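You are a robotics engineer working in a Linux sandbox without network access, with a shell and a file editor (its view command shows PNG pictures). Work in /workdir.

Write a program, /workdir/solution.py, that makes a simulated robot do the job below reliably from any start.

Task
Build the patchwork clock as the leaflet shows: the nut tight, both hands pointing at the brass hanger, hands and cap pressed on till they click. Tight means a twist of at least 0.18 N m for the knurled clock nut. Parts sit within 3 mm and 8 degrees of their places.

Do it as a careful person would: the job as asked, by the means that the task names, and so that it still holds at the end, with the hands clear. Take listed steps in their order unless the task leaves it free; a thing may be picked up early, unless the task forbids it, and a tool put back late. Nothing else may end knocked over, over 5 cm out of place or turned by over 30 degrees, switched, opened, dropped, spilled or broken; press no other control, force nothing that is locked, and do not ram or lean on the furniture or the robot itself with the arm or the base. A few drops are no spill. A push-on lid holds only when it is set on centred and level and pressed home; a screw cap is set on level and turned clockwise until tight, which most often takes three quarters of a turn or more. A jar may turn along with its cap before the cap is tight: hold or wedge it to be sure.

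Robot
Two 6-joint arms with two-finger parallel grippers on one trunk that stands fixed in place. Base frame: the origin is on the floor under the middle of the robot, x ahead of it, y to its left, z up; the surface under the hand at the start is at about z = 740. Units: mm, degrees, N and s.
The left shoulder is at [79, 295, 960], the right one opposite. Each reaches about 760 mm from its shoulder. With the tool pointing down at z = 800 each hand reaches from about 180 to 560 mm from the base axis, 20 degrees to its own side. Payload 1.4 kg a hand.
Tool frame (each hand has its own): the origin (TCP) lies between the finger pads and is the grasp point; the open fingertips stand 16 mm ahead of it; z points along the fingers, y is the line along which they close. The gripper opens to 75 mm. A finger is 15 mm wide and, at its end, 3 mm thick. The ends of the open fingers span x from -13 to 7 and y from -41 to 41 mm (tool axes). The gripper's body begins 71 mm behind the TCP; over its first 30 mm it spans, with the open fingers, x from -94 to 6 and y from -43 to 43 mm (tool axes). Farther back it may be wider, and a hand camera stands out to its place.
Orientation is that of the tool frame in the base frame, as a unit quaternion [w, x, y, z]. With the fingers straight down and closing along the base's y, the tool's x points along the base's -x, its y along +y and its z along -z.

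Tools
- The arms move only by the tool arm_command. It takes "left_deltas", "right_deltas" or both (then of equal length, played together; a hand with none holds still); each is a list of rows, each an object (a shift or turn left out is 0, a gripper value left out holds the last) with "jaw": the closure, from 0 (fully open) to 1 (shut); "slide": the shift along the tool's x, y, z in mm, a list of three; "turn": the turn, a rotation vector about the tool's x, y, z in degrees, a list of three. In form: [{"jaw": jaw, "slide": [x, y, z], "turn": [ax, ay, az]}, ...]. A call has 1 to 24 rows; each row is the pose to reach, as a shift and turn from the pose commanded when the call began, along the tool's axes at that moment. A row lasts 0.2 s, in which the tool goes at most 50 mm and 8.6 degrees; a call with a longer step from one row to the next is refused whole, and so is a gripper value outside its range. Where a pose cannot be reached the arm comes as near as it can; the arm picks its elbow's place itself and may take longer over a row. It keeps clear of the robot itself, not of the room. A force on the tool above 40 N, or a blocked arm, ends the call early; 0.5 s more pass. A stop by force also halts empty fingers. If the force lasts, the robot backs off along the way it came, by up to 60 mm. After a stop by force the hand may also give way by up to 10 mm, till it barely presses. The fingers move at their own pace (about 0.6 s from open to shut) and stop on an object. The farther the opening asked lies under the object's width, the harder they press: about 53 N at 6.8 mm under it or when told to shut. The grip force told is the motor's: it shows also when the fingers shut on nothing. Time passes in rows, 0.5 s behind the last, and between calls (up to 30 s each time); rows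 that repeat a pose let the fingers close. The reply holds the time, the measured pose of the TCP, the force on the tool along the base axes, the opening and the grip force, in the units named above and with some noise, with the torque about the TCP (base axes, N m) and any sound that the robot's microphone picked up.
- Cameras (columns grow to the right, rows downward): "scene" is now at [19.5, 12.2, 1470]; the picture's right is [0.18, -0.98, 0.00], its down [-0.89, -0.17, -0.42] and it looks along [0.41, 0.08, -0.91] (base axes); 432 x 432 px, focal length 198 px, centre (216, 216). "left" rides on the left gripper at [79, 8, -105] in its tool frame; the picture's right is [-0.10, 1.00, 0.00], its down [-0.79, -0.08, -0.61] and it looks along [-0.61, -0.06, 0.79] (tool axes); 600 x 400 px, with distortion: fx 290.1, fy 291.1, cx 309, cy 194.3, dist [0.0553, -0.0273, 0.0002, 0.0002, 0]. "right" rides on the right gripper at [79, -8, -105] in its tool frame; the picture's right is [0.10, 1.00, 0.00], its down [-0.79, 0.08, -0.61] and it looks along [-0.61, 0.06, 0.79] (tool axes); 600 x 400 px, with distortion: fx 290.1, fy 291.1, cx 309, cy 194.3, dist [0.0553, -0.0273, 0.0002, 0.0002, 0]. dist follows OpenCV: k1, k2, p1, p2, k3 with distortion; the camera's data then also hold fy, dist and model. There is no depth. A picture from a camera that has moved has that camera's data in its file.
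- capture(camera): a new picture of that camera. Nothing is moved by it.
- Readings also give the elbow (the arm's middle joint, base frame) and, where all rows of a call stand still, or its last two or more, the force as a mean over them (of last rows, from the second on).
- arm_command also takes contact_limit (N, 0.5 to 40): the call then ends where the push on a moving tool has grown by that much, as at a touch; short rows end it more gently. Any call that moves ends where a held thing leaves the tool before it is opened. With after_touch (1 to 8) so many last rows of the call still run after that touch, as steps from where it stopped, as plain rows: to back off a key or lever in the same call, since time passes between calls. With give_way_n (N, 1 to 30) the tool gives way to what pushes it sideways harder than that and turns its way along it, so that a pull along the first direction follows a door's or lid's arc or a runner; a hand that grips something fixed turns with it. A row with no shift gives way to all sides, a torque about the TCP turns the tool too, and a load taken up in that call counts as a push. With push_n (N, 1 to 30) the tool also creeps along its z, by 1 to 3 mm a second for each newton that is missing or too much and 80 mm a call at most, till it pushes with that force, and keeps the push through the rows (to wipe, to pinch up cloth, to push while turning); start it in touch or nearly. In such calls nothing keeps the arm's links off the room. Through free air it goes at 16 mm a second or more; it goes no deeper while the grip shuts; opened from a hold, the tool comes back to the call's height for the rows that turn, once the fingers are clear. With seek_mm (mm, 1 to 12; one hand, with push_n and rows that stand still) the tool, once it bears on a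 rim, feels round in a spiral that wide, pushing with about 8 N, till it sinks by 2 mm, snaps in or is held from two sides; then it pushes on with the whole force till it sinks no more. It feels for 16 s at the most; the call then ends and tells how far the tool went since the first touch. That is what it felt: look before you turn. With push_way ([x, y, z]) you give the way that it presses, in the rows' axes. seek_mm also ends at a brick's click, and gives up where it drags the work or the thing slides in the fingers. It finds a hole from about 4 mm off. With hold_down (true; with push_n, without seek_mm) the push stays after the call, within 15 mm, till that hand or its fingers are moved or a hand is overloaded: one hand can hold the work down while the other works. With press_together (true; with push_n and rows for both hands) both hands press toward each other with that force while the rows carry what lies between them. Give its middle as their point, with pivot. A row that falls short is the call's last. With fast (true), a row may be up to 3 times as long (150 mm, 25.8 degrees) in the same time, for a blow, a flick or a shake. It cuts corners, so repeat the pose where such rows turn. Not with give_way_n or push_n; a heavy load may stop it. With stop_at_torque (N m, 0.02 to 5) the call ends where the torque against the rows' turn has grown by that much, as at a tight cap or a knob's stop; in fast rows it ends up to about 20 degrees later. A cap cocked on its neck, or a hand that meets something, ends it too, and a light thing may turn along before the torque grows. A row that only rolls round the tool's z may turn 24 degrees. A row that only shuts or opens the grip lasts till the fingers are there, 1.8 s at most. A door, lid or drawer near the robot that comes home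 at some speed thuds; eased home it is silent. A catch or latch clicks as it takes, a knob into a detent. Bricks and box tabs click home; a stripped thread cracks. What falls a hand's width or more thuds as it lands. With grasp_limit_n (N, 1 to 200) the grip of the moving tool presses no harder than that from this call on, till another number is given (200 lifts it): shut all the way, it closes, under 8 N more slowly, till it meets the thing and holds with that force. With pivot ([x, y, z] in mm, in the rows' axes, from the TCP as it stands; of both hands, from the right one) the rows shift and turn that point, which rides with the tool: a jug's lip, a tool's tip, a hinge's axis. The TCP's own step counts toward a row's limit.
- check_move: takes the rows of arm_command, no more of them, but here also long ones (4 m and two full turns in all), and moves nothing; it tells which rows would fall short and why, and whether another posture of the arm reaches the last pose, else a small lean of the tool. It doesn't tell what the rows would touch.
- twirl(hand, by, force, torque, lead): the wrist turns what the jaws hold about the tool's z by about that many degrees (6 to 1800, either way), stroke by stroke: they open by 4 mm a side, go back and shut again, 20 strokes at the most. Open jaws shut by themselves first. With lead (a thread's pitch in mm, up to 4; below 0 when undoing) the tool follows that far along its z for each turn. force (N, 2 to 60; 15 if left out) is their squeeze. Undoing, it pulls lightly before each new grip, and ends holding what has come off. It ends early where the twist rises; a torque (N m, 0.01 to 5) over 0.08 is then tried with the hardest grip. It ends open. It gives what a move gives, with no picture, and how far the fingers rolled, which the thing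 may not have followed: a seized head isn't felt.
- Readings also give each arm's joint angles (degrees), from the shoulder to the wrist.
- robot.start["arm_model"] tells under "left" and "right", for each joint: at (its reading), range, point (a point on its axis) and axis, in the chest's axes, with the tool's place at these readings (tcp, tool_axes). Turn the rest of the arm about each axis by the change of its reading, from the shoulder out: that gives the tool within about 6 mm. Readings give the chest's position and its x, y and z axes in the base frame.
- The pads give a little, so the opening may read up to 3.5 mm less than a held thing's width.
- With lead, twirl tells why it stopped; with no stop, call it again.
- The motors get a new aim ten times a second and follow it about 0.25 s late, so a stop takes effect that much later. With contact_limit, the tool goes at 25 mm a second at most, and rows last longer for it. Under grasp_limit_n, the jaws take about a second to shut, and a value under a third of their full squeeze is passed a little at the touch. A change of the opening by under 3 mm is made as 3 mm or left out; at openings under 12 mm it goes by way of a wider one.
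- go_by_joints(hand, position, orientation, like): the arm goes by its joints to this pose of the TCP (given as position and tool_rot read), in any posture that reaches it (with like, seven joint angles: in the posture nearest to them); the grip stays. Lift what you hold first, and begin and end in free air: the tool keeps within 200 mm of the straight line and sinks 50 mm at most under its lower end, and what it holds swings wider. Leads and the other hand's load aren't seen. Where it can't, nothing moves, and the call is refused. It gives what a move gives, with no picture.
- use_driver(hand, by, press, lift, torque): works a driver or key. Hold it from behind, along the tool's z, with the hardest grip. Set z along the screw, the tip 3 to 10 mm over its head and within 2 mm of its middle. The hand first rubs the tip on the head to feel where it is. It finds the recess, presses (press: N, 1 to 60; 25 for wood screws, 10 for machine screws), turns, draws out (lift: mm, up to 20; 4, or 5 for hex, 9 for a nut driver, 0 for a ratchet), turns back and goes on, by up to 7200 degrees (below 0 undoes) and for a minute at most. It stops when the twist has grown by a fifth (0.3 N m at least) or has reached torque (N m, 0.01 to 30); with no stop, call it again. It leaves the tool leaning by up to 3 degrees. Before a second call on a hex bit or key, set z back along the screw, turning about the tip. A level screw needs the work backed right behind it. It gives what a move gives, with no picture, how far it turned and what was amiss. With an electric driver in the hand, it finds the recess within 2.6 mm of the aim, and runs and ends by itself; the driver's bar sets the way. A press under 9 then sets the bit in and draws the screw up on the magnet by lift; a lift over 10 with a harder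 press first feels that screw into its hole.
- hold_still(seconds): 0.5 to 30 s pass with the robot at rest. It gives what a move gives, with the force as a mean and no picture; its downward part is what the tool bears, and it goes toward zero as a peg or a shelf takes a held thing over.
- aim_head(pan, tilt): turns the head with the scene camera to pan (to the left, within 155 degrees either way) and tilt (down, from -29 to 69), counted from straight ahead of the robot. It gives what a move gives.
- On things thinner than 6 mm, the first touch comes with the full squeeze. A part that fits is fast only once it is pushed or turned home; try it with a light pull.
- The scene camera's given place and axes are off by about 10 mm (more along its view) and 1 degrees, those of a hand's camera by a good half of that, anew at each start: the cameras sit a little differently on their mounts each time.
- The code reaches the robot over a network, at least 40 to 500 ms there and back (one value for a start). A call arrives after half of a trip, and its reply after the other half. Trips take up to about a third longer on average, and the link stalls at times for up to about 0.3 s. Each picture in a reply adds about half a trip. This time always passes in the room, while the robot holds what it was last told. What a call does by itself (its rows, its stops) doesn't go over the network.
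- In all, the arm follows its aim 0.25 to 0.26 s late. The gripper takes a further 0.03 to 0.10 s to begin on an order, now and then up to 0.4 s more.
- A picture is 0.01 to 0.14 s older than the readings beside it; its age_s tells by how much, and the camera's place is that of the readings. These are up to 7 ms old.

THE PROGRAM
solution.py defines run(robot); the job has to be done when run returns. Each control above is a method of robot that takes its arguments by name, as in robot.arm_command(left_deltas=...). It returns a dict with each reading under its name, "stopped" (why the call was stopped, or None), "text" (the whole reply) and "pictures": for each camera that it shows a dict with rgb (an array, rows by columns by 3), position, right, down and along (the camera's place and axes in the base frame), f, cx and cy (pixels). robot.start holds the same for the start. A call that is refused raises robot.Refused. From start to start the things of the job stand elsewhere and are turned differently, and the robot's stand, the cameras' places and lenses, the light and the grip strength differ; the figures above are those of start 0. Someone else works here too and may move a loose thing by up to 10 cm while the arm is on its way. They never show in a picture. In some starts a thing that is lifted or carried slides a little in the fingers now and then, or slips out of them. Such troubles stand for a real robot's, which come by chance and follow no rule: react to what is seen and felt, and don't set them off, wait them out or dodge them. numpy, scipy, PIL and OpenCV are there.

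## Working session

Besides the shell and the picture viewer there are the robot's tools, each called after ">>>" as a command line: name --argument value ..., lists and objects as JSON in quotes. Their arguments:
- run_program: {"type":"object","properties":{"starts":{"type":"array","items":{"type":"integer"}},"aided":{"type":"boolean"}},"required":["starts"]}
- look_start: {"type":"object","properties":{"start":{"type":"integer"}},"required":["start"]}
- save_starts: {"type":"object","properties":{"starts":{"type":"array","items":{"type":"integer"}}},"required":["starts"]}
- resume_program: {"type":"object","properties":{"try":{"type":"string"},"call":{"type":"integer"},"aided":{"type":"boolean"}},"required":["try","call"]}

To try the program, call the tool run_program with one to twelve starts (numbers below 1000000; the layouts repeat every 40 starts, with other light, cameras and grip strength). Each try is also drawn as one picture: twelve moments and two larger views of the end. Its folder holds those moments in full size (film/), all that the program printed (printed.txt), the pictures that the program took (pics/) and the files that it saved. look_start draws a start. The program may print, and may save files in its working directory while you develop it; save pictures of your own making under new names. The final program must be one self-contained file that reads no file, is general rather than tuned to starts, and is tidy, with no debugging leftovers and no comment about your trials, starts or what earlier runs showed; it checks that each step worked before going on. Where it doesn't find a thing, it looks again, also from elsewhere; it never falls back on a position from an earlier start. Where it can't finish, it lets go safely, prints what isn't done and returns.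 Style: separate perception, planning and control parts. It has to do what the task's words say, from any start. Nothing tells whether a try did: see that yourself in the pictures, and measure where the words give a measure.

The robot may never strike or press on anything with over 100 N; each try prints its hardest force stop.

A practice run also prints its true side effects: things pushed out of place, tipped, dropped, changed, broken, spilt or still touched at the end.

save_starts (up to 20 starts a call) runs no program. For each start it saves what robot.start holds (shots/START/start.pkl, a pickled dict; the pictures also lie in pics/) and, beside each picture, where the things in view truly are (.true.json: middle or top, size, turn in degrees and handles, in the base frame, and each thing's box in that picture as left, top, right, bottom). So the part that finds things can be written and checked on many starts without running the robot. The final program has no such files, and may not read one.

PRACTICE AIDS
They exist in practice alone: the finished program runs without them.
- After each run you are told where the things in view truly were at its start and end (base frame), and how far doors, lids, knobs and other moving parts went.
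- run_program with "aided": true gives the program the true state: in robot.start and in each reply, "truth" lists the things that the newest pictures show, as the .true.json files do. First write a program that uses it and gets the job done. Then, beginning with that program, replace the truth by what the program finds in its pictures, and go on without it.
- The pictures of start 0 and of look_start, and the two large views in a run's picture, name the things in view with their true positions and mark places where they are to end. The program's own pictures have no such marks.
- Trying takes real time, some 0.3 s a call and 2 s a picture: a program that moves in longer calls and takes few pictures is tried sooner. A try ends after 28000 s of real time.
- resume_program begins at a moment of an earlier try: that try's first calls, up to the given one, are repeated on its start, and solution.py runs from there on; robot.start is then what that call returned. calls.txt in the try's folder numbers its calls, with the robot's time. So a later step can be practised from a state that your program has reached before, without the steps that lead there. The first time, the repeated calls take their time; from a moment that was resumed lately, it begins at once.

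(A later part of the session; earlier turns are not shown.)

View /workdir/tmp/a.png

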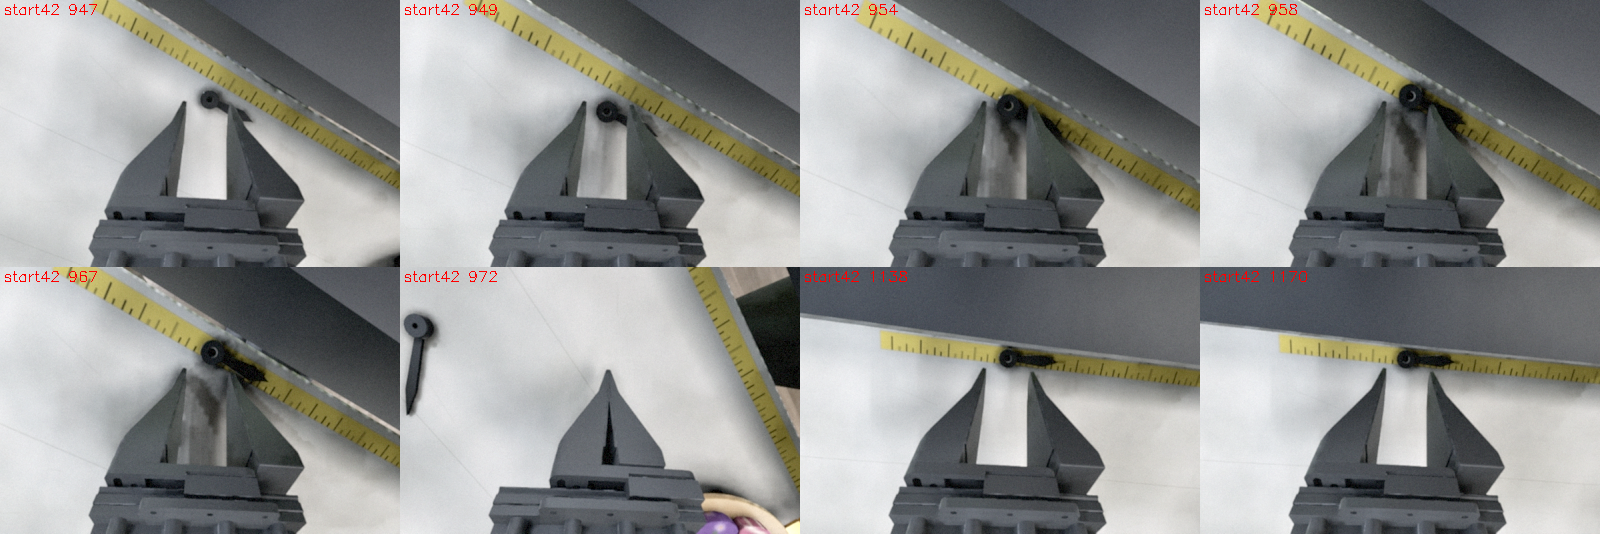

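```bash
cd /workdir && sed -n 1,330p src/d_planning.py
```

```text
# ======================================================================== planning

HOVER = 42.0            # height from which a part or a seat is looked at before going down to it
SIGHT_LINES = np.array([[-0.33, 0, 0.944], [-0.3, -0.4, 0.866], [-0.3, 0.4, 0.866]])    # from the camera past the fingers
NUT_GRIP_HEIGHT = 22.3  # of the fingertips over the plate while they turn the nut
PRESS_REACH = 390.0     # out to here an arm is stiff enough to press hard and to work on the shaft
SAFE_Y = 395.0          # farther to the side than this, and than the parts, there may be a wall or a rail
HARDEST_PUSH = 38       # N, just short of the force at which the robot stops
PARKED = [0, -20, 15, 65, 0, 0]                 # joints of the left arm, out of the way above its own half
LOOKOUTS = [[-15, 21, -9, 74, 1, 50], [-52, 36, -10, 62, 44, 74], [-40, 13, 14, 68, 45, 72], [-19, 28, 2, 70, 39, 50],
            [-5, -5, 19, 73, 10, 11], [-6, 6, 32, 66, 13, -4], [-4, 12, 8, 55, 30, -65], [-4, 4, 5, 73, 25, -64],
            [-20, 23, 1, 66, -32, -93], [-4, 9, 11, 46, 11, -10]]       # and from which it sees all of that half
RELAY_COST = 14.0       # what setting a part down and gripping it anew is worth, in the units of a stance's cost


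class Part:
    """A loose part and where it was last seen."""

    def __init__(self, kind, pose):
        self.kind, self.pose = kind, pose

    @property
    def on_table(self):
        return self.pose.p[2] < TABLE_HEIGHT + 6 and self.pose.tilt < 4


class Heights:
    """A map of how high things stand, each grown sideways by a margin."""

    CELL = 2.0

    def __init__(self, solids, margin):
        self.grid = np.full((500, 900), TABLE_HEIGHT, np.float32)
        for solid in sorted(solids, key=lambda s: s[:, 2].max()):
            outline, top = cv2.convexHull(self.cells(solid)[:, ::-1].astype(np.int32)), float(solid[:, 2].max())
            cv2.fillConvexPoly(self.grid, outline, top)
            cv2.polylines(self.grid, [outline], True, top, max(int(2 * margin / self.CELL), 1))

    def cells(self, points):
        return np.clip(np.round(points[:, :2] / self.CELL).astype(int) + [0, 450], 0, [499, 899])

    def clearance(self, points):
        return float((points[:, 2] - self.grid[tuple(self.cells(points).T)]).min())


class Scene:
    """What is known of the table: the plate, the parts built onto it, and the loose parts."""

    def __init__(self):
        self.plate = None
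        self.built = []
        self.fast = set()                               # the kinds that are screwed tight or have clicked home
        self.skews = {}                                 # by how many degrees each hand is seen to miss the hanger
        self.loose = []
        self.blocked = []                               # stances that the robot's body is in the way of
        self.setbacks = []                              # stances in which something went wrong
        self.pulls = []                                 # tool poses from which a part has been drawn in
        self.spread = np.zeros((0, 3))                  # where things have been seen: there is table around them
        self.tape = None                                # the pose of the yellow tape along the table's front edge

    @property
    def level_plate(self):
        return level_pose([*self.plate.p[:2], FACE_HEIGHT], self.plate.yaw)

    @property
    def safe_x(self):
        """How far out the tool may cross the table without nearing the leaflet behind the plate."""
        return 440.0 if self.plate is None else self.plate.p[0] + 60

    def safe_y(self, kin):
        """How far to its own side an arm is sure to have room."""
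        return float(np.max(70 - kin.sign * self.spread[:, 1], initial=SAFE_Y))

    def plate_solids(self, bare=False):
        if self.plate is None:
            return []
        on_it = [] if bare else RIBS + [solid for kind, seat in self.built for solid in kind.at(seat)]
        return [self.level_plate(solid) for solid in [PLATE_DISC, HANGER, *SHAFT, *on_it]]

    def solids(self, without=(), bare=False):
        return self.plate_solids(bare) + [s for p in self.loose if p not in without for s in p.kind.at(p.pose)]

    def screens(self, plate, kind, pose, eye):
        """The solids on a plate that may hide from an eye some of the outline of a part in this pose."""
        level = plate.inverse()(pose.p)[2]
        if not kind.is_petal:
            solids = [cylinder(radius, level + kind.height, top, 12) for radius, top in SHAFT_STEPS
                      if top > level + kind.height]
            solids += [solid for other, seat in self.built for solid in other.at(seat)
                       if other is not kind and (seat.p[2] > level + 3 or other.colour == kind.colour)]
        else:
            solids = SHAFT + [solid for other, seat in self.built for solid in other.at(seat) if not other.is_petal
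                              or level < 13 and flat_distance(plate(seat.p), eye) < flat_distance(pose.p, eye) - 4]
        return [plate(solid) for solid in solids]

    def missing(self, kind):
        """How many parts of a kind are unaccounted for."""
        return kind.count - sum(part.kind is kind for part in self.loose) - sum(k is kind for k, _ in self.built)

    def free_seats(self, kind):
        return [seat for seat in SEATS[kind] if all(seat is not taken for _, taken in self.built)]

    def unfinished(self):
        """The kinds that are not yet in place and, where they should be, fast."""
        return [kind for kind in KINDS if self.free_seats(kind) or (kind in FASTENERS and kind not in self.fast)]

    def doubtful(self):
        """The built parts that could still come off or be set right: the petals, or else the last on the shaft."""
        on_shaft = [(kind, seat) for kind, seat in self.built if not kind.is_petal]
        return on_shaft[-1:] or list(self.built)

    def decoys(self, kind):
        """The solids on the table against which this kind's outline does not show."""
        return [self.tape(solid) for solid in TAPE] if self.tape and kind.colour == "yellow" else []

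    def alike(self, kind):
        """The solids of the known things that have this kind's colour."""
        placed = [(k, self.level_plate @ seat) for k, seat in self.built] + [(p.kind, p.pose) for p in self.loose]
        fixed = [self.level_plate(solid) for solid in (HANGER, *SHAFT)] + self.decoys(kind)
        return fixed + [solid for k, pose in placed if k.colour == kind.colour for solid in k.at(pose)]

    def free_spots(self, part, reserved=()):
        """Places between the things seen on the table that leave room around this part and the reserved places."""
        front = self.tape(self.tape.inverse()(self.spread) * [0, 1, 0] + [36, 0, 0]) if self.tape else self.spread
        hull = cv2.convexHull(np.vstack([self.spread, front])[:, :2].astype(np.float32))
        taken = [(other.pose(other.kind.centre), other.kind.footprint) for other in self.loose if other is not part]
        taken += [(place, PLATE_RADIUS + 20) for place in (self.plate.p, *reserved)] + [(self.plate(HANGER.mean(0)), 20)]
        spots = []
        for x in np.arange(250.0, self.safe_x + 60, 20):
            for y in np.arange(-420.0, 480, 20):
                room = min(flat_distance((x, y), centre) - radius for centre, radius in taken) - part.kind.footprint
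                if room > 12 and cv2.pointPolygonTest(hull, (x, y), True) > part.kind.footprint - 30:
                    spots.append((np.array([x, y, TABLE_HEIGHT]), room))
        return spots


def body_clearance(kin, q):
    """Roughly how far the hand is from being held off by the robot's platform or by the foot of its own arm."""
    centres = kin.as_read(q - kin.offsets)(HAND_SPHERES[:, :3])
    beyond = abs(centres - KEEP_OUT_MIDDLE) - KEEP_OUT_HALF_SIZE
    platform = np.linalg.norm(np.maximum(beyond, 0), axis=1) + np.minimum(beyond.max(1), 0)
    foot = np.hypot(np.linalg.norm((centres - kin.base)[:, :2], axis=1), np.maximum(centres[:, 2] - 975, 0))
    return float(min((platform - HAND_SPHERES[:, 3]).min(), (foot - HAND_SPHERES[:, 4]).min()))


def sideways(kin, q):
    """How far to the arm's own side its hand or the bulk of its wrist reaches."""
    tool, joints, _ = kin.chain(q)
    return float(max((-kin.sign * tool(HAND_CORNERS)[:, 1]).max(), (-kin.sign * joints[3:, 1]).max() + 55))


def overhang(scene, kin, q, place):
    """How far a hand that works at a place sticks out to where something may stand; to the side it counts more."""
    ahead = kin.forward(q)(HAND_CORNERS)[:, 0].max() - max(scene.safe_x + 90, place[0] + 45)
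    return max(ahead, 0) + 3 * max(sideways(kin, q) - max(scene.safe_y(kin), abs(place[1]) + 45), 0)


def screening(eye, point):
    """By how much the line from an eye to a point comes too near to the robot's platform."""
    return max(PLATFORM_FRONT + 15 - np.interp(PLATFORM_HEIGHTS, [point[2], eye[2]], [point[0], eye[0]]).min(), 0)


class Grip:
    """The tool's pose in a part's frame; the tool leans about the closing line, which lies in the part's plane.

    line: the middle, the bearing and the length of that line; tips: their height over the part's underside;
    exact: whether the grip serves to fit the part; short: by how much the middles of the pads stop short of the line.
    """

    def __init__(self, line, lean, tips=0.0, exact=True, short=0.0):
        middle, across, self.span = line
        self.lean, self.tips, self.exact = lean, tips, exact
        self.opening = min(self.span + 14, FULL_OPENING)
        leaning = rot_y(-lean) @ TOOL_DOWN
        self.tool = level_pose([*middle, 0], across - 90) @ Pose(self.offset(leaning), leaning).shifted([-short, 0, 0])

    def offset(self, leaning):
        pad = PAD_OUTLINE @ leaning.T
        lowest, chord = pad[:, 2].argmin(), 5.0 if self.span > 30 else 3.5
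        ends = [np.interp(pad[lowest, 2] + chord, side[:, 2], side[:, 0]) for side in (pad[lowest::-1], pad[lowest:])]
        return [-np.mean(ends), 0, self.tips - pad[lowest, 2]]


class Pinch(Grip):
    """A grip from any side, with the ends of the pads at a height in the part, for a part that lies anyhow."""

    def offset(self, leaning):
        return UP * self.tips - leaning @ [-0.5, 0, 11.5]


def closing_lines(kind):
    """The lines along which the fingers can close on a part: those that serve to fit it, and the others."""
    if kind.is_round:
        return [((0, 0), 90, 2 * kind.radius)], []
    if kind.is_hand:
        return ([((0, 0), way + skew, 18.0) for way in (90, -90) for skew in (0, -20, 20)],
                [((0, 0), way + skew, 18.0) for way in (0, 180) for skew in (-45, -22, 0, 22, 45)])
    crosswise = [((-3.2, 5.6), 24, 57.5), ((14.9, 1.0), 75, 36.3)]
    aside = 0.0 if kind is PETALS[-1] else -1.2         # away from the one neighbour that is there before it
    return ([((0, aside), way, 58.9) for way in (0, 180)],
            [((x, y * side), way + across * side, span)
             for (x, y), across, span in crosswise for side in (1, -1) for way in (0, 180)])


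def grips_of(kind):
    """To be fitted, a petal is held by its top half, so that the inner finger stays clear of its neighbours."""
    best, others = closing_lines(kind)
    grips = [Grip(line, lean, 2.0, False) for line in others for lean in (-25, -15, 0, 25, 35, 40, 45)]
    for line, lean in itertools.product(best, range(-25, 46, 5)):
        if kind.is_petal:
            grips.append(Grip(line, lean, *((5.3, True, -0.7) if 15 <= lean <= 35 else (2.0, False))))
        else:
            grips.append(Grip(line, lean))
    return grips


def far_grips_of(kind):
    """Rough grips for the very end of an arm's reach; the part turns to fit the pads as they close."""
    narrow_end = [((-17, 0), way, 20.0) for way in (90, -90)] if kind.is_petal else []
    return [Grip((middle, across + skew, span), 47, 2.0 * kind.is_petal, False, short)
            for middle, across, span in sum(closing_lines(kind), narrow_end) for skew in (0, -8, 8, -16, 16)
            for short in (0, 4)]


GRIPS = {kind: grips_of(kind) for kind in KINDS}
FAR_GRIPS = {kind: far_grips_of(kind) for kind in KINDS}
PINCHES = {kind: [Pinch(line, lean, kind.height / 2, False) for line in sum(closing_lines(kind), [])
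                  for lean in range(-180, 180, 10)] for kind in KINDS}


class Stance:
    """An arm with a grip on a part in a given pose. Its cost is infinite where the arm can't do that."""

    def __init__(self, scene, arm, kind, pose, grip):
        self.arm, self.pose, self.grip = arm, pose, grip
        self.tool = pose @ grip.tool
        self.cost = np.inf
        lean, slope = -np.degrees(np.arcsin(np.clip(self.tool.R[2, :2], -1, 1)))
        across = max(pose.p[1] * arm.kin.sign - 120, 0)
        if self.tool.R[2, 2] > -0.6 or abs(slope) > 40 or across > 50:
            return
        self.q = arm.kin.inverse(self.tool)
        if arm.kin.margin(self.q) < 5:
            return
        above = arm.kin.inverse(self.tool.raised(15))
        if arm.kin.margin(above) < 4:
            return
        self.cramp = max(20 - min(body_clearance(arm.kin, q) for q in (self.q, above)), 0)
        if self.cramp > 28 or any(arm is other.arm and np.linalg.norm(self.tool.step_to(other.tool)) < 2
                                  for other in scene.blocked):
            return
        screened = screening(self.hover(arm.mount.p), pose.p - [min(kind.radius, 30), 0, 0])
        setbacks = sum(arm is other.arm and np.linalg.norm(self.tool.step_to(other.tool)) < 14 for other in scene.setbacks)
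        stretch = max(flat_distance(pose.p, arm.kin.base) - PRESS_REACH, 0) * (pose.p[2] > FACE_HEIGHT + 8)
        blade_hidden = kind.is_hand * (2 if grip.tool.R[0, 0] < 0 else 8 * abs(grip.tool.R[1, 0]))
        self.cost = (0.2 * abs(lean - (20 if kind.is_petal else 5)) + 0.3 * abs(slope) + 0.01 * abs(self.q[5])
                     + 0.4 * max(14 - arm.kin.margin(self.q), 0) + 0.5 * max(-36 - self.q[2], 0) + 0.1 * stretch
                     + 0.6 * screened + 0.5 * overhang(scene, arm.kin, self.q, pose.p) + 0.1 * across
                     + 0.03 * self.cramp ** 2 + 5 * setbacks + (blade_hidden if grip.exact else 3))

    @property
    def hover(self):
        return self.tool.shifted([min(self.cramp, 25), 0, HOVER])

    def is_clear(self, heights, opening):
        fingers = np.vstack(finger_points(FINGER_CLOUD, opening))
        return heights.clearance(self.tool(fingers)) > -2 and heights.clearance(self.tool(BODY_CLOUD)) > 6


def turns_of(kind, pose, step=15):
    """The poses that are as good as this one."""
    return [pose @ level_pose([0, 0, 0], yaw) for yaw in range(0, 360, step)] if kind.is_round else [pose]


def stances(scene, arms, kind, poses, grips, heights, opening=None):
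    found = [Stance(scene, arm, kind, pose, grip) for arm in arms for pose in poses for grip in grips]
    return sorted((s for s in found if s.cost < np.inf and s.is_clear(heights, opening or s.grip.opening)),
                  key=lambda s: s.cost)


def pick_stances(scene, arms, part, ignored=()):
    choices = [GRIPS, FAR_GRIPS] if part.on_table else [PINCHES]
    for (bare, margin), grips in itertools.product([(False, 3), (False, 0), (True, 0)], choices):
        heights = Heights(scene.solids([part, *ignored], bare), margin)
        found = stances(scene, arms, part.kind, turns_of(part.kind, part.pose), grips[part.kind], heights)
        if found:
            return found
    return []


def seat_stances(scene, arms, kind, seat):
    """Ways to hold a part at its seat. A petal that is out of level reach is canted, its near end first."""
    heights = Heights(scene.solids(bare=True), 1)
    grips = [grip for grip in GRIPS[kind] if grip.exact]
    pose = scene.level_plate @ seat
    for cant in (0, 3, 6, 9) if kind.is_petal else (0,):
        poses = [pose @ Pose([0, 0, 29 * np.sin(np.radians(cant))], rot_y(-cant))] if cant else turns_of(kind, pose)
        found = stances(scene, arms, kind, poses, grips, heights, grips[0].span + 3)
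        if found:
            return found
    return []


class Plan:
    """One carry: a part goes from a stance to its seat or, with no seat, to a better place on the table."""

    def __init__(self, part, start, end, seat, cost):
        self.part, self.start, self.end, self.seat, self.cost = part, start, end, seat, cost


def best_pair(starts, ends):
    cheapest = {}
    for end in ends:
        cheapest.setdefault((end.arm, end.grip), end)
    pairs = [(start, cheapest[start.arm, start.grip]) for start in starts if (start.arm, start.grip) in cheapest]
    return min(pairs, key=lambda pair: pair[0].cost + 2 * pair[1].cost, default=None)


def plan_relay(scene, part, starts, ends):
    """Where to set a part down so that one of the best grips for its seat can take it up."""
    def distinct(options, limit):
        chosen = {}
        for option in options:
            chosen.setdefault((option.arm, option.grip), option)
        return list(chosen.values())[:limit]

    kind, heights = part.kind, Heights(scene.solids([part]), 8)
    ends = distinct([end for end in ends if end.cost < ends[0].cost + 3], 3)
```

```bash
cd /workdir && cat src/b_shapes.py
```

```text
# ======================================================================== the kit and the gripper


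def prism(outline, bottom, top):
    outline = np.asarray(outline, float)
    return np.vstack([np.c_[outline, np.full(len(outline), float(z))] for z in (bottom, top)])


def mirrored(half):
    return list(half) + [(x, -y) for x, y in reversed(half) if y]


def circle(radius, corners=24):
    a = np.arange(corners) * 2 * np.pi / corners
    return radius * np.c_[np.cos(a), np.sin(a)]


def cylinder(radius, bottom, top, corners=24):
    return prism(circle(radius, corners), bottom, top)


class Kind:
    """A sort of part, as convex solids. Its frame lies in its underside, x toward a wide end or a point."""

    def __init__(self, name, colour, solids, hole=0.0, count=1):
        self.name, self.colour, self.solids, self.hole, self.count = name, colour, solids, hole, count
        points = np.vstack(solids)
        self.height = float(points[:, 2].max())
        self.radius = float(np.hypot(points[:, 0], points[:, 1]).max())
        self.is_petal, self.is_hand = name.endswith("petal"), name.endswith("hand")
        self.is_round = not (self.is_petal or self.is_hand)
        self.depth_spread = 1.5 if self.is_petal else 0.1       # only a large outline tells how far away it is
        self.middle = np.array([0.35 * self.radius if self.is_hand else 4.0 * self.is_petal, 0, self.height / 2])
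        centre, self.footprint = cv2.minEnclosingCircle(points[:, :2].astype(np.float32))
        self.centre = np.array([*centre, 0.0])

    def overturned(self, pose):
        """The pose with the same outline and the other side up."""
        return pose @ Pose(UP * (10.5 if self.is_petal else self.height), rot_x(180))

    def at(self, pose):
        return [pose(solid) for solid in self.solids]

    def centred(self, pose):
        """The pose, shifted so that the part's footprint lies around the place of its origin."""
        return pose.shifted(-pose.R @ self.centre * [1, 1, 0])


PETAL_OUTLINE = np.array(mirrored([(-29.45, 5.8), (18.7, 18.65), (23.4, 16.9), (27.2, 11.7), (29.45, 3.8)]))
PETAL_BODY = np.vstack([prism(PETAL_OUTLINE, 0, 10.5), prism(0.4 * PETAL_OUTLINE, 11.5, 12)])
PETAL_COLOURS = ("red", "yellow", "green", "blue", "purple", "pink")
PETALS = [Kind(colour + " petal", colour, [PETAL_BODY], count=2) for colour in PETAL_COLOURS]
HUB = cylinder(9.0, 0, 6.2)
MEDALLION = Kind("medallion", "cream", [cylinder(28.0, 0, 8, 36)], hole=5.3)
NUT = Kind("nut", "brass", [cylinder(12.6, 0, 8)], hole=5.2)
HOUR_HAND = Kind("hour hand", "black", [HUB, prism(mirrored([(7, 3.05), (35, 6), (50, 0)]), 0.6, 2)], hole=3.55)
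MINUTE_HAND = Kind("minute hand", "black", [HUB, prism(mirrored([(7, 3.0), (53.3, 4), (76, 0)]), 0.6, 2)], hole=2.55)
CAP = Kind("cap", "orange", [np.vstack([cylinder(7.3, 0, 8), cylinder(3.6, 9.2, 9.5, 12)])], hole=1.5)
FASTENERS = [NUT, HOUR_HAND, MINUTE_HAND, CAP]
KINDS = [*PETALS, MEDALLION, *FASTENERS]            # in the leaflet's order

# The plate's frame lies in its face, at the shaft, with x toward the hanger.
TABLE_HEIGHT = 740.0
FACE_HEIGHT = TABLE_HEIGHT + 23.5
PLATE_RADIUS = 94.0
PLATE_DISC = np.vstack([cylinder(PLATE_RADIUS, -6.8, -0.9, 96), cylinder(PLATE_RADIUS - 0.9, -7.7, 0, 96)])
HANGER = prism(mirrored([(90, 11), (113, 11), (118.5, 9.5), (122.5, 5.5), (124, 0)]), -5.5, -2.5)
RIB_HEIGHT = 5.4
RIBS = [prism(mirrored([(47.45, 2), (66.8, 2)]), 0, RIB_HEIGHT) @ rot_z(-30 * hour).T for hour in range(12)]
PETAL_SEATS = [level_pose(rot_z(-30 * hour)[:, 0] * 53.5, -30 * hour) for hour in range(12)]
SHAFT_STEPS = [(1.2, 50.5), (2.25, 45.5), (3.25, 37.5), (4.9, 28.7)]        # the radius and the top of each
SHAFT = [cylinder(radius, 0, top, 12) for radius, top in SHAFT_STEPS]
SHAFT_HEIGHT = SHAFT_STEPS[0][1]
SEATS = {kind: PETAL_SEATS[hour::6] for hour, kind in enumerate(PETALS)}
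SEATS.update({kind: [Pose([0, 0, height])] for kind, height in (
    (MEDALLION, 12.0), (NUT, 20.0), (HOUR_HAND, 30.0), (MINUTE_HAND, 38.0), (CAP, 46.0))})
TAPE = [prism([(-12, y), (12, y), (12, y + 40), (-12, y + 40)], 0, 0.5) for y in range(-800, 800, 40)]
FREE_DROPS = {MEDALLION: 12.0, NUT: 24.7, HOUR_HAND: 31.5, MINUTE_HAND: 40.0, CAP: 47.0}   # how low each goes by itself

# One finger in tool axes, y counted from its pad: the edges that the hand camera sees, and its bulk.
FINGER_EDGES = np.array([[5.64, 17.05, -34.5], [5.61, 12.05, -22.5], [5.45, 7.67, -11.6], [5.44, 2.73, 15.86],
                         [4.54, 0.34, 16.03], [-5.62, 0.28, 15.94], [-18.41, 0.25, 1.66], [-28.4, 0.92, -9.5],
                         [-49.51, 2.18, -34.5]])
FINGER_SOLIDS = [np.array([[5.5, 0, 16], [5.5, 2.8, 16], [-5.6, 0, 16], [-5.6, 2.8, 16],
                           [5.5, 0, -11.6], [5.5, 7.7, -11.6], [-30, 0, -11.6], [-30, 7.7, -11.6]]),
                 np.array([[5.5, 0, -11.6], [5.5, 7.7, -11.6], [-30, 0, -11.6], [-30, 7.7, -11.6],
                           [6, 0, -72], [6, 34, -62], [6, 34, -72], [-82, 0, -72], [-82, 24, -72]])]
PAD_OUTLINE = np.array([[5.5, 0, -11.6], [5.5, 0, 16], [-5.6, 0, 16], [-30, 0, -11.6]])
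PALM = prism(mirrored([(-94, 48), (10, 48)]), -100, -63)
CAMERA_BODY = np.array([[x, y, z] for y in (-30, 30) for x, z in ((62, -118), (96, -92), (110, -110), (76, -136))])
# What the robot keeps apart: points of the hand, each with its least distance to the platform and to the arm's foot.
HAND_SPHERES = np.array([[x, side * y, z, platform, foot] for side in (-1, 1) for x, y, z, platform, foot in (
    (95, 12, -122, 15, 62), (-6, 34, 0, 25, 64), (-1, 53, -54, 19, 81), (-85, 50, -59, 22, 84), (-42, 16, -65, 57, 116))])
KEEP_OUT_MIDDLE, KEEP_OUT_HALF_SIZE = np.array([0, 0, 823.5]), np.array([157, 427, 30.5])
PLATFORM_FRONT, PLATFORM_END, PLATFORM_HEIGHTS = 167.0, 420.0, (793.5, 854.0)      # the black slab under the arms
FINGERTIP = np.array([0.0, 0.0, 16.0])
FULL_OPENING = 75.0


def finger_points(points, opening):
    """The given points of a finger, for both fingers, in tool axes."""
    return [(points + [0, opening / 2, 0]) * [1, side, 1] for side in (-1, 1)]


def gripper_solids(opening):
    return [PALM] + [solid for piece in FINGER_SOLIDS for solid in finger_points(piece, opening)]


def filled(solid, steps):
    """Points on the straight lines between all corners of a convex solid."""
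    a, b = np.triu_indices(len(solid), 1)
    points = np.linspace(solid[a], solid[b], steps).reshape(-1, 3)
    return np.unique(np.round(points / 1.5), axis=0) * 1.5


HAND_CORNERS = np.vstack([CAMERA_BODY, *gripper_solids(FULL_OPENING)])
FINGER_CLOUD = np.vstack([FINGER_SOLIDS[0], filled(FINGER_SOLIDS[0], 7), filled(FINGER_SOLIDS[1], 7)])
BODY_CLOUD = np.vstack([filled(PALM, 5), filled(CAMERA_BODY, 4)])


def gripper_cloud(opening):
    return np.vstack([BODY_CLOUD, *finger_points(FINGER_CLOUD, opening)])
```

```bash
cd /workdir && cat src/e_control.py
```

```text
# ======================================================================== control


class Trouble(Exception):
    """A step did not go as planned."""


class Stopped(Trouble):
    """The robot ended a move early."""


class Moved(Trouble):
    """A loose part is not where it was seen."""


class Arm:
    """One arm, driven joint by joint so that friction and springiness can be made up for."""

    FRICTION = np.array([0.4, 0.33, 0.33, 0.65, 0.7, 0.62])     # degrees by which an unloaded joint trails its command
    LINK_MASSES = np.array([1.0, 1.0, 1.2])                     # kg: upper arm, forearm and hand
    STIFFNESS = np.array([80.0, 80, 80, 10, 10, 10])            # N m per radian
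    LEAST_STEP = np.array([0.55, 0.7, 0.8, 0.65, 0.6, 0.6])     # the least by which each is sure to break loose
    YIELD = 0.2                                                 # mm for each N that the readings sink beyond the fingers
    PLAY = 0.12                                                 # degrees lost between a motor and its link
    BASE, SHOULDER, PITCH = TRIMMERS = [0, 1, 3]                # the joints that make the fine moves

    def __init__(self, robot, side):
        self.robot, self.side, self.kin = robot, side, Kinematics(side)
        self.sounds = ""
        self.note(robot.start)
        picture = robot.start["pictures"][side]
        axes = nearest_rotation(np.column_stack([picture["right"], picture["down"], picture["along"]]))
        self.mount = self.kin.as_read(self.reading).inverse() @ Pose(picture["position"], axes)
        self.white = table_colour(picture["rgb"])
        self.command = self.reading.copy()
        self.in_step = False                                    # whether self.command is known to be the robot's
        self.way = np.zeros(6)                                  # the way each joint was last driven
        self.bias = np.zeros(6)                                 # command less reading where a joint is slack
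        self.lag = np.zeros(6)                                  # how much more than its friction it trails in a move
        self.step_lag = np.full(6, -0.05)                       # and in a short step

    def note(self, reply):
        """Takes the readings of a reply; the joint angles are refined by the finer reading of the tool's pose."""
        side, kin = self.side, self.kin
        q = kin.joints_from_reading(reply[side + "_joint angles"])
        error = kin.as_read(q).step_to(Pose(reply[side + "_position"], from_quaternion(reply[side + "_tool_rot"])))
        weight = np.repeat([10.0, 20.0], 3)
        rows = np.vstack([kin.jacobian(q) * weight[:, None], 25 * np.eye(6)])
        self.reading = q + np.linalg.lstsq(rows, np.r_[error * weight, np.zeros(6)], rcond=None)[0]
        self.opening = float(np.clip(reply[side + "_grip_width"], 0, FULL_OPENING))
        self.force = np.array(reply.get(side + "_mean force", reply[side + "_wrist_force"]))
        self.torque = np.array(reply[side + "_ft_torque"])
        self.sounds += reply.get("text", "")

    @property
    def q(self):
        return self.reading + self.kin.offsets

    @property
    def tool(self):
        return self.kin.forward(self.q)

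    @property
    def slack(self):
        """The command under which no joint pushes either way."""
        return self.reading + self.bias

    @property
    def twist_felt(self):
        """The clockwise twist (N m) beyond the last joint's friction: the lesser of two ways to reckon it."""
        spring = np.radians(self.command - self.slack)[5] * self.STIFFNESS[5]
        return min(spring, self.torque[2]) - np.radians(self.FRICTION[5]) * self.STIFFNESS[5]

    @property
    def heard_click(self):
        return "snap" in self.sounds or "click" in self.sounds

    def friction(self, q=None):
        """Degrees by which each joint trails its command; the shoulder and the elbow the more, the more they bear."""
        tool, points, axes = self.kin.chain(self.q if q is None else q)
        middles = (points[[1, 2, 4]] + [points[2], points[3], tool.p]) / 2
        moments = [self.LINK_MASSES[j - 1:] @ np.cross(axes[j], middles[j - 1:] - points[j])[:, 2] for j in (1, 2)]
        return self.FRICTION + np.r_[0, 0.0012 * np.abs(moments), 0, 0, 0]

    def look(self):
        reply = self.robot.capture(camera=self.side)
        self.sounds += reply["text"]
        return View(reply["pictures"][self.side], self.reading, self.tool, self.mount, self.opening, self.white)

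    @staticmethod
    def row(change):
        return {"slide": change.p.tolist(), "turn": to_rotvec(change.R).tolist()}

    def rows_through(self, commands):
        """The commands, with as many between them as keep each row within the robot's limits."""
        kin, rows = self.kin, [self.command]
        for command in np.clip(commands, kin.low - [0, 0, 6, 1, 1, 1], kin.high + 1):
            for count in itertools.count(int((abs(command - rows[-1]) / [8, 8, 8, 6, 6, 8]).max()) + 1):
                between = np.linspace(rows[-1], command, count + 1)
                poses = [kin.forward(q) for q in between]
                steps = np.array([a.step_to(b) for a, b in zip(poses, poses[1:])]).reshape(-1, 2, 3)
                if (np.linalg.norm(steps, axis=2) < [43, 7.7]).all():
                    break
            rows += list(between[1:])
        return rows[1:]

    def send(self, commands, jaw=None, **options):
        """Plays joint commands as rows of tool poses."""
        while len(commands):
            commands, origin = self.rows_through(commands), self.kin.as_read(self.command).inverse()
            rows, commands = commands[:24], commands[24:]
            deltas = [self.row(origin @ self.kin.as_read(row)) for row in rows]
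            if jaw is not None:
                deltas[0]["jaw"] = float(jaw)
            try:
                reply = self.robot.arm_command(**{self.side + "_deltas": deltas}, **options)
            except self.robot.Refused as refusal:
                raise Trouble(f"a move of the {self.side} arm was refused: {refusal}")
            self.note(reply)
            self.command = rows[-1]
            if reply["stopped"]:
                self.command, self.way, self.in_step = self.slack, np.zeros(6), False
                raise Stopped(f"the {self.side} arm stopped: {reply['stopped']}")
            if "out of reach" in reply["text"]:
                self.get_in_step()
            if "leant on" in reply["text"]:
                raise Trouble(f"the {self.side} arm has touched something")

    def can_reach(self, tools, opening):
        """Asks the robot whether its body leaves the way clear to these poses, coming from farther out."""
        origin = self.kin.as_read(self.command).inverse()
        way = [Pose([340, tools[0].p[1], 900], tools[0].R), *tools]
        rows = [self.row(origin @ self.kin.as_read(self.kin.inverse(tool) - self.kin.offsets)) for tool in way]
        rows[0]["jaw"] = 1 - opening / FULL_OPENING
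        return "robot's body" not in self.robot.check_move(**{self.side + "_deltas": rows})["text"]

    def get_in_step(self):
        """Gives the arm an absolute command for where it stands, so that its command is known again."""
        self.command, self.way = np.clip(self.slack, self.kin.low + 1, self.kin.high - 1), np.zeros(6)
        pose = self.kin.as_read(self.command)
        try:
            self.note(self.robot.go_by_joints(hand=self.side, position=pose.p.tolist(), orientation=to_quaternion(pose.R),
                                              like=self.kin.reading_from_joints(self.command)))
            self.in_step = True
        except self.robot.Refused:
            self.in_step = False

    def lead(self, path):
        """Commands, a row for each joint waypoint, that lead each joint by its friction and the wrist by a row."""
        at, commands = self.reading, []
        first = command = np.clip(self.command, self.slack - self.friction(), self.slack + self.friction())
        for q in path:
            goal = q - self.kin.offsets
            moves = abs(goal - at) > 0.08
            self.way = np.where(moves, np.sign(goal - at), self.way)
            at = np.where(moves, goal, at)
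            command = np.where(moves, goal + self.bias + self.way * (self.friction(q) + self.lag), command)
            commands.append(command)
        commands = np.array([first] + commands)
        commands[:-1, 3:] = commands[1:, 3:]
        return list(commands)

    def learn(self, lag, error, gain):
        """Shares the error of each driven joint out between its bias and its lag."""
        self.bias[:] = np.clip(self.bias + gain / 2 * error, -0.5, 0.5)
        lag[:] = np.clip(lag + gain / 2 * self.way * error, -0.35, 0.35)

    def follow(self, path, rest=3, jaw=None, learning=True):
        before, commands = self.reading, self.lead(path)
        self.send(commands + commands[-1:] * rest, jaw)
        if rest >= 3 and learning:
            error = np.clip(self.command - self.slack - self.way * (self.friction() + self.lag), -0.4, 0.4)
            self.learn(self.lag, error * ((self.reading - before) * self.way > 0.5), 0.3)

    def line(self, goal, step=5.0, free=True):
        """Takes the tool straight to a pose, by so many millimetres a row; free: whether it is sure to touch nothing."""
        start = self.tool
        change = start.step_to(goal)
        turns = self.kin.nearest(goal, FINGERTIP) - self.q
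        count = int(max(np.linalg.norm(change[:3]), 4 * abs(turns[:5]).max(), abs(turns[5])) / step) + 1
        self.follow([self.kin.nearest(start.nudged(change * share), FINGERTIP)
                     for share in np.linspace(0, 1, count + 1)[1:]], learning=free)

    def relax(self):
        self.send([self.slack] * 2)
        self.way = np.zeros(6)

    def rise(self, height, rest=3):
        """Lets go of any push and goes straight up, gently at first."""
        start = self.tool
        heights = [h for h in (1, 2.5, 5, 8) if h < height] + list(np.arange(12, height, 7)) + [height]
        path = [self.kin.nearest(start.raised(h), FINGERTIP) for h in heights]
        self.relax()
        self.follow(path, rest)

    def step(self, turns, ways):
        """Turns joints a little, each arriving the given way, if need be after backing off. The rest stay slack."""
        slack, goal, friction = self.slack, self.reading + turns, self.friction()
        run_up = np.maximum(self.LEAST_STEP - turns * ways, 0)
        backs = (run_up > 0) & (ways != 0)
        backs[self.SHOULDER] &= ways[self.SHOULDER] > 0
        away = slack - backs * ways * (np.maximum(run_up, self.LEAST_STEP) + friction + self.lag)
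        there = slack + turns + ways * (friction + self.step_lag)
        self.send([away] * (2 if backs.any() else 1) + [there] * 4 + [slack + turns])
        self.way = ways
        self.learn(self.step_lag, np.clip(goal - self.reading, -0.3, 0.3) * abs(ways), 0.4)

    def trims(self, point, place):
        """The turns of the trimming joints that take a point on the tool to a place, and the shift by each degree."""
        here, turns = self.tool(point), np.zeros(6)
        rates = self.kin.jacobian(self.q, here)[:3]
        turns[self.TRIMMERS] = np.linalg.solve(rates[:, self.TRIMMERS], place - here)
        return turns, rates

    def misses(self, point, place):
        """For each joint, its share in how far a point on the tool would miss a place if the shoulder lowered it."""
        turns, rates = self.trims(point, place)
        lowering = rates[:, self.SHOULDER] / rates[2, self.SHOULDER]
        return abs(turns) * np.linalg.norm(rates - np.outer(lowering, rates[2]), axis=0)

    def poise(self, point, place, gaps, tolerance, retreat=UP):
        """Hovers so that the shoulder alone will land a point of the tool on a place.

        gaps: the least and the greatest height over it; retreat: the way in which there is room to back off.
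        """
        learnt = self.bias.copy(), self.step_lag.copy()
        for leeway in [0] * 5 + [0.3, 0.3, 0.6, 1, 1.5, 1.5]:
            turns, rates = self.trims(point, place)
            drop = -rates[2, self.SHOULDER]
            gap, ways = turns[self.SHOULDER] * drop, np.zeros(6)
            if gaps[0] - leeway <= gap and min(gap, self.tool(point)[2] - place[2]) <= gaps[1] + leeway:
                ways = np.where(np.asarray(retreat) @ rates > 0, -1.0, 1.0)
                ways *= self.misses(point, place) > tolerance + leeway
                if not ways.any():
                    return
            else:
                turns[self.SHOULDER] -= np.mean(gaps) / drop
                ways[self.SHOULDER] = np.sign(turns[self.SHOULDER])
            self.step(turns * abs(ways), ways)
        self.bias, self.step_lag = learnt
        raise Trouble(f"something is in the way of the {self.side} hand")

    def sink(self, point, height):
        """Lowers a point on the tool to a height, or against what stops it, by the shoulder alone."""
        here, start = self.tool(point), self.slack
        self.way = np.eye(6)[self.SHOULDER]
        start += self.way * (self.friction() + self.lag)
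        goal = start + self.way * (height - here[2]) / self.kin.jacobian(self.q, here)[2, self.SHOULDER]
        self.send(list(np.linspace(start, goal, int(abs(height - here[2]) / 3) + 2)) + [goal] * 2)

    def wind_up(self, point, force, torque=(0, 0, 0), q=None):
        """By how much each joint's command must lead for a point on the tool to push (N) and twist (N m) so hard."""
        q = self.q if q is None else q
        J = self.kin.jacobian(q, self.kin.forward(q)(point))
        return np.degrees((np.degrees(J[:3].T @ force) / 1000 + J[3:].T @ torque) / self.STIFFNESS)

    def ease_to(self, goal, rows=3):
        self.send(list(np.linspace(self.command, goal, rows + 1)[1:]) + [goal] * 2)

    def drag(self, point, shift, pull):
        """Slides a point of the tool over what it rests on, pressing lightly, against a friction of so many N."""
        turns, _ = self.trims(point, self.tool(point) + shift)
        self.way = np.sign(turns)
        self.way[self.SHOULDER] = -1 if turns[self.SHOULDER] < -0.15 else 1
        turns[[self.BASE, self.PITCH]] += self.PLAY * self.way[[self.BASE, self.PITCH]]
        resting = self.slack + self.wind_up(point, -2.0 * UP)
        eased = resting - self.friction() * np.eye(6)[self.SHOULDER]
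        goal = (resting + turns + self.wind_up(point, pull * unit(shift))
                + self.way * (self.friction() + self.lag))
        self.send([eased] + list(np.linspace(eased, goal, 4)) + [goal] * 2)

    def wiggle(self, point, push):
        """Presses a point of the tool down and sways it round, so that what has caught in a mouth slides in."""
        self.way = np.eye(6)[self.SHOULDER]
        pressing = self.slack + self.wind_up(point, -push * UP) + self.way * self.friction()
        sways = np.array([self.wind_up(point, 2.0 * rot_z(angle)[:, 0]) for angle in range(0, 480, 60)])
        driven = [self.BASE, self.PITCH]
        sways[:, driven] *= 1 + self.FRICTION[driven] / abs(sways[:, driven]).max(0)
        self.send([(self.command + pressing) / 2, pressing, *(pressing + sways), pressing, pressing])

    def press(self, point, force, torque=(0, 0, 0), rows=3):
        spring = self.wind_up(point, force, torque)
        self.way = np.sign(spring) * (abs(spring) > 0.3)
        self.ease_to(self.slack + spring + np.clip(spring, -0.5, 0.5) * [0, 1, 1, 0, 0, 0], rows)

    def let_up(self, point):
        """Takes a hard push off gradually."""
        self.press(point, -3 * UP, rows=6)

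    def push_along(self, path, point, push, **options):
        """Follows joint waypoints while a point on the tool pushes down with so many N."""
        commands = [command + self.wind_up(point, -push * UP, q=q)
                    for command, q in zip(self.lead(path), [self.q] + path)]
        self.send(commands + commands[-1:] * 2, **options)

    def wipe(self, point, shift, push):
        """Presses a point of the tool down and draws it along a straight line."""
        self.press(point, -push * UP)
        self.push_along([self.kin.nearest(self.tool.shifted(shift * share), point) for share in np.linspace(0, 1, 19)[1:]],
                        point, push)

    def twist(self, point, angle, push=0.0, end=None, **options):
        """Turns the tool about the upright through a point on it, which pushes down; end: the pose to arrive in."""
        end = end or self.tool.swung(point, angle)
        self.push_along([self.kin.nearest(end.swung(point, -left), point)
                         for left in np.linspace(angle, 0, int(abs(angle) / 7) + 2)[1:]], point, push, **options)

    def open(self, opening):
        self.send([self.command] * 2, 1 - min(opening, FULL_OPENING) / FULL_OPENING)

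    def squeeze(self, force):
        self.send([self.command] * 4, 1, grasp_limit_n=force)
```

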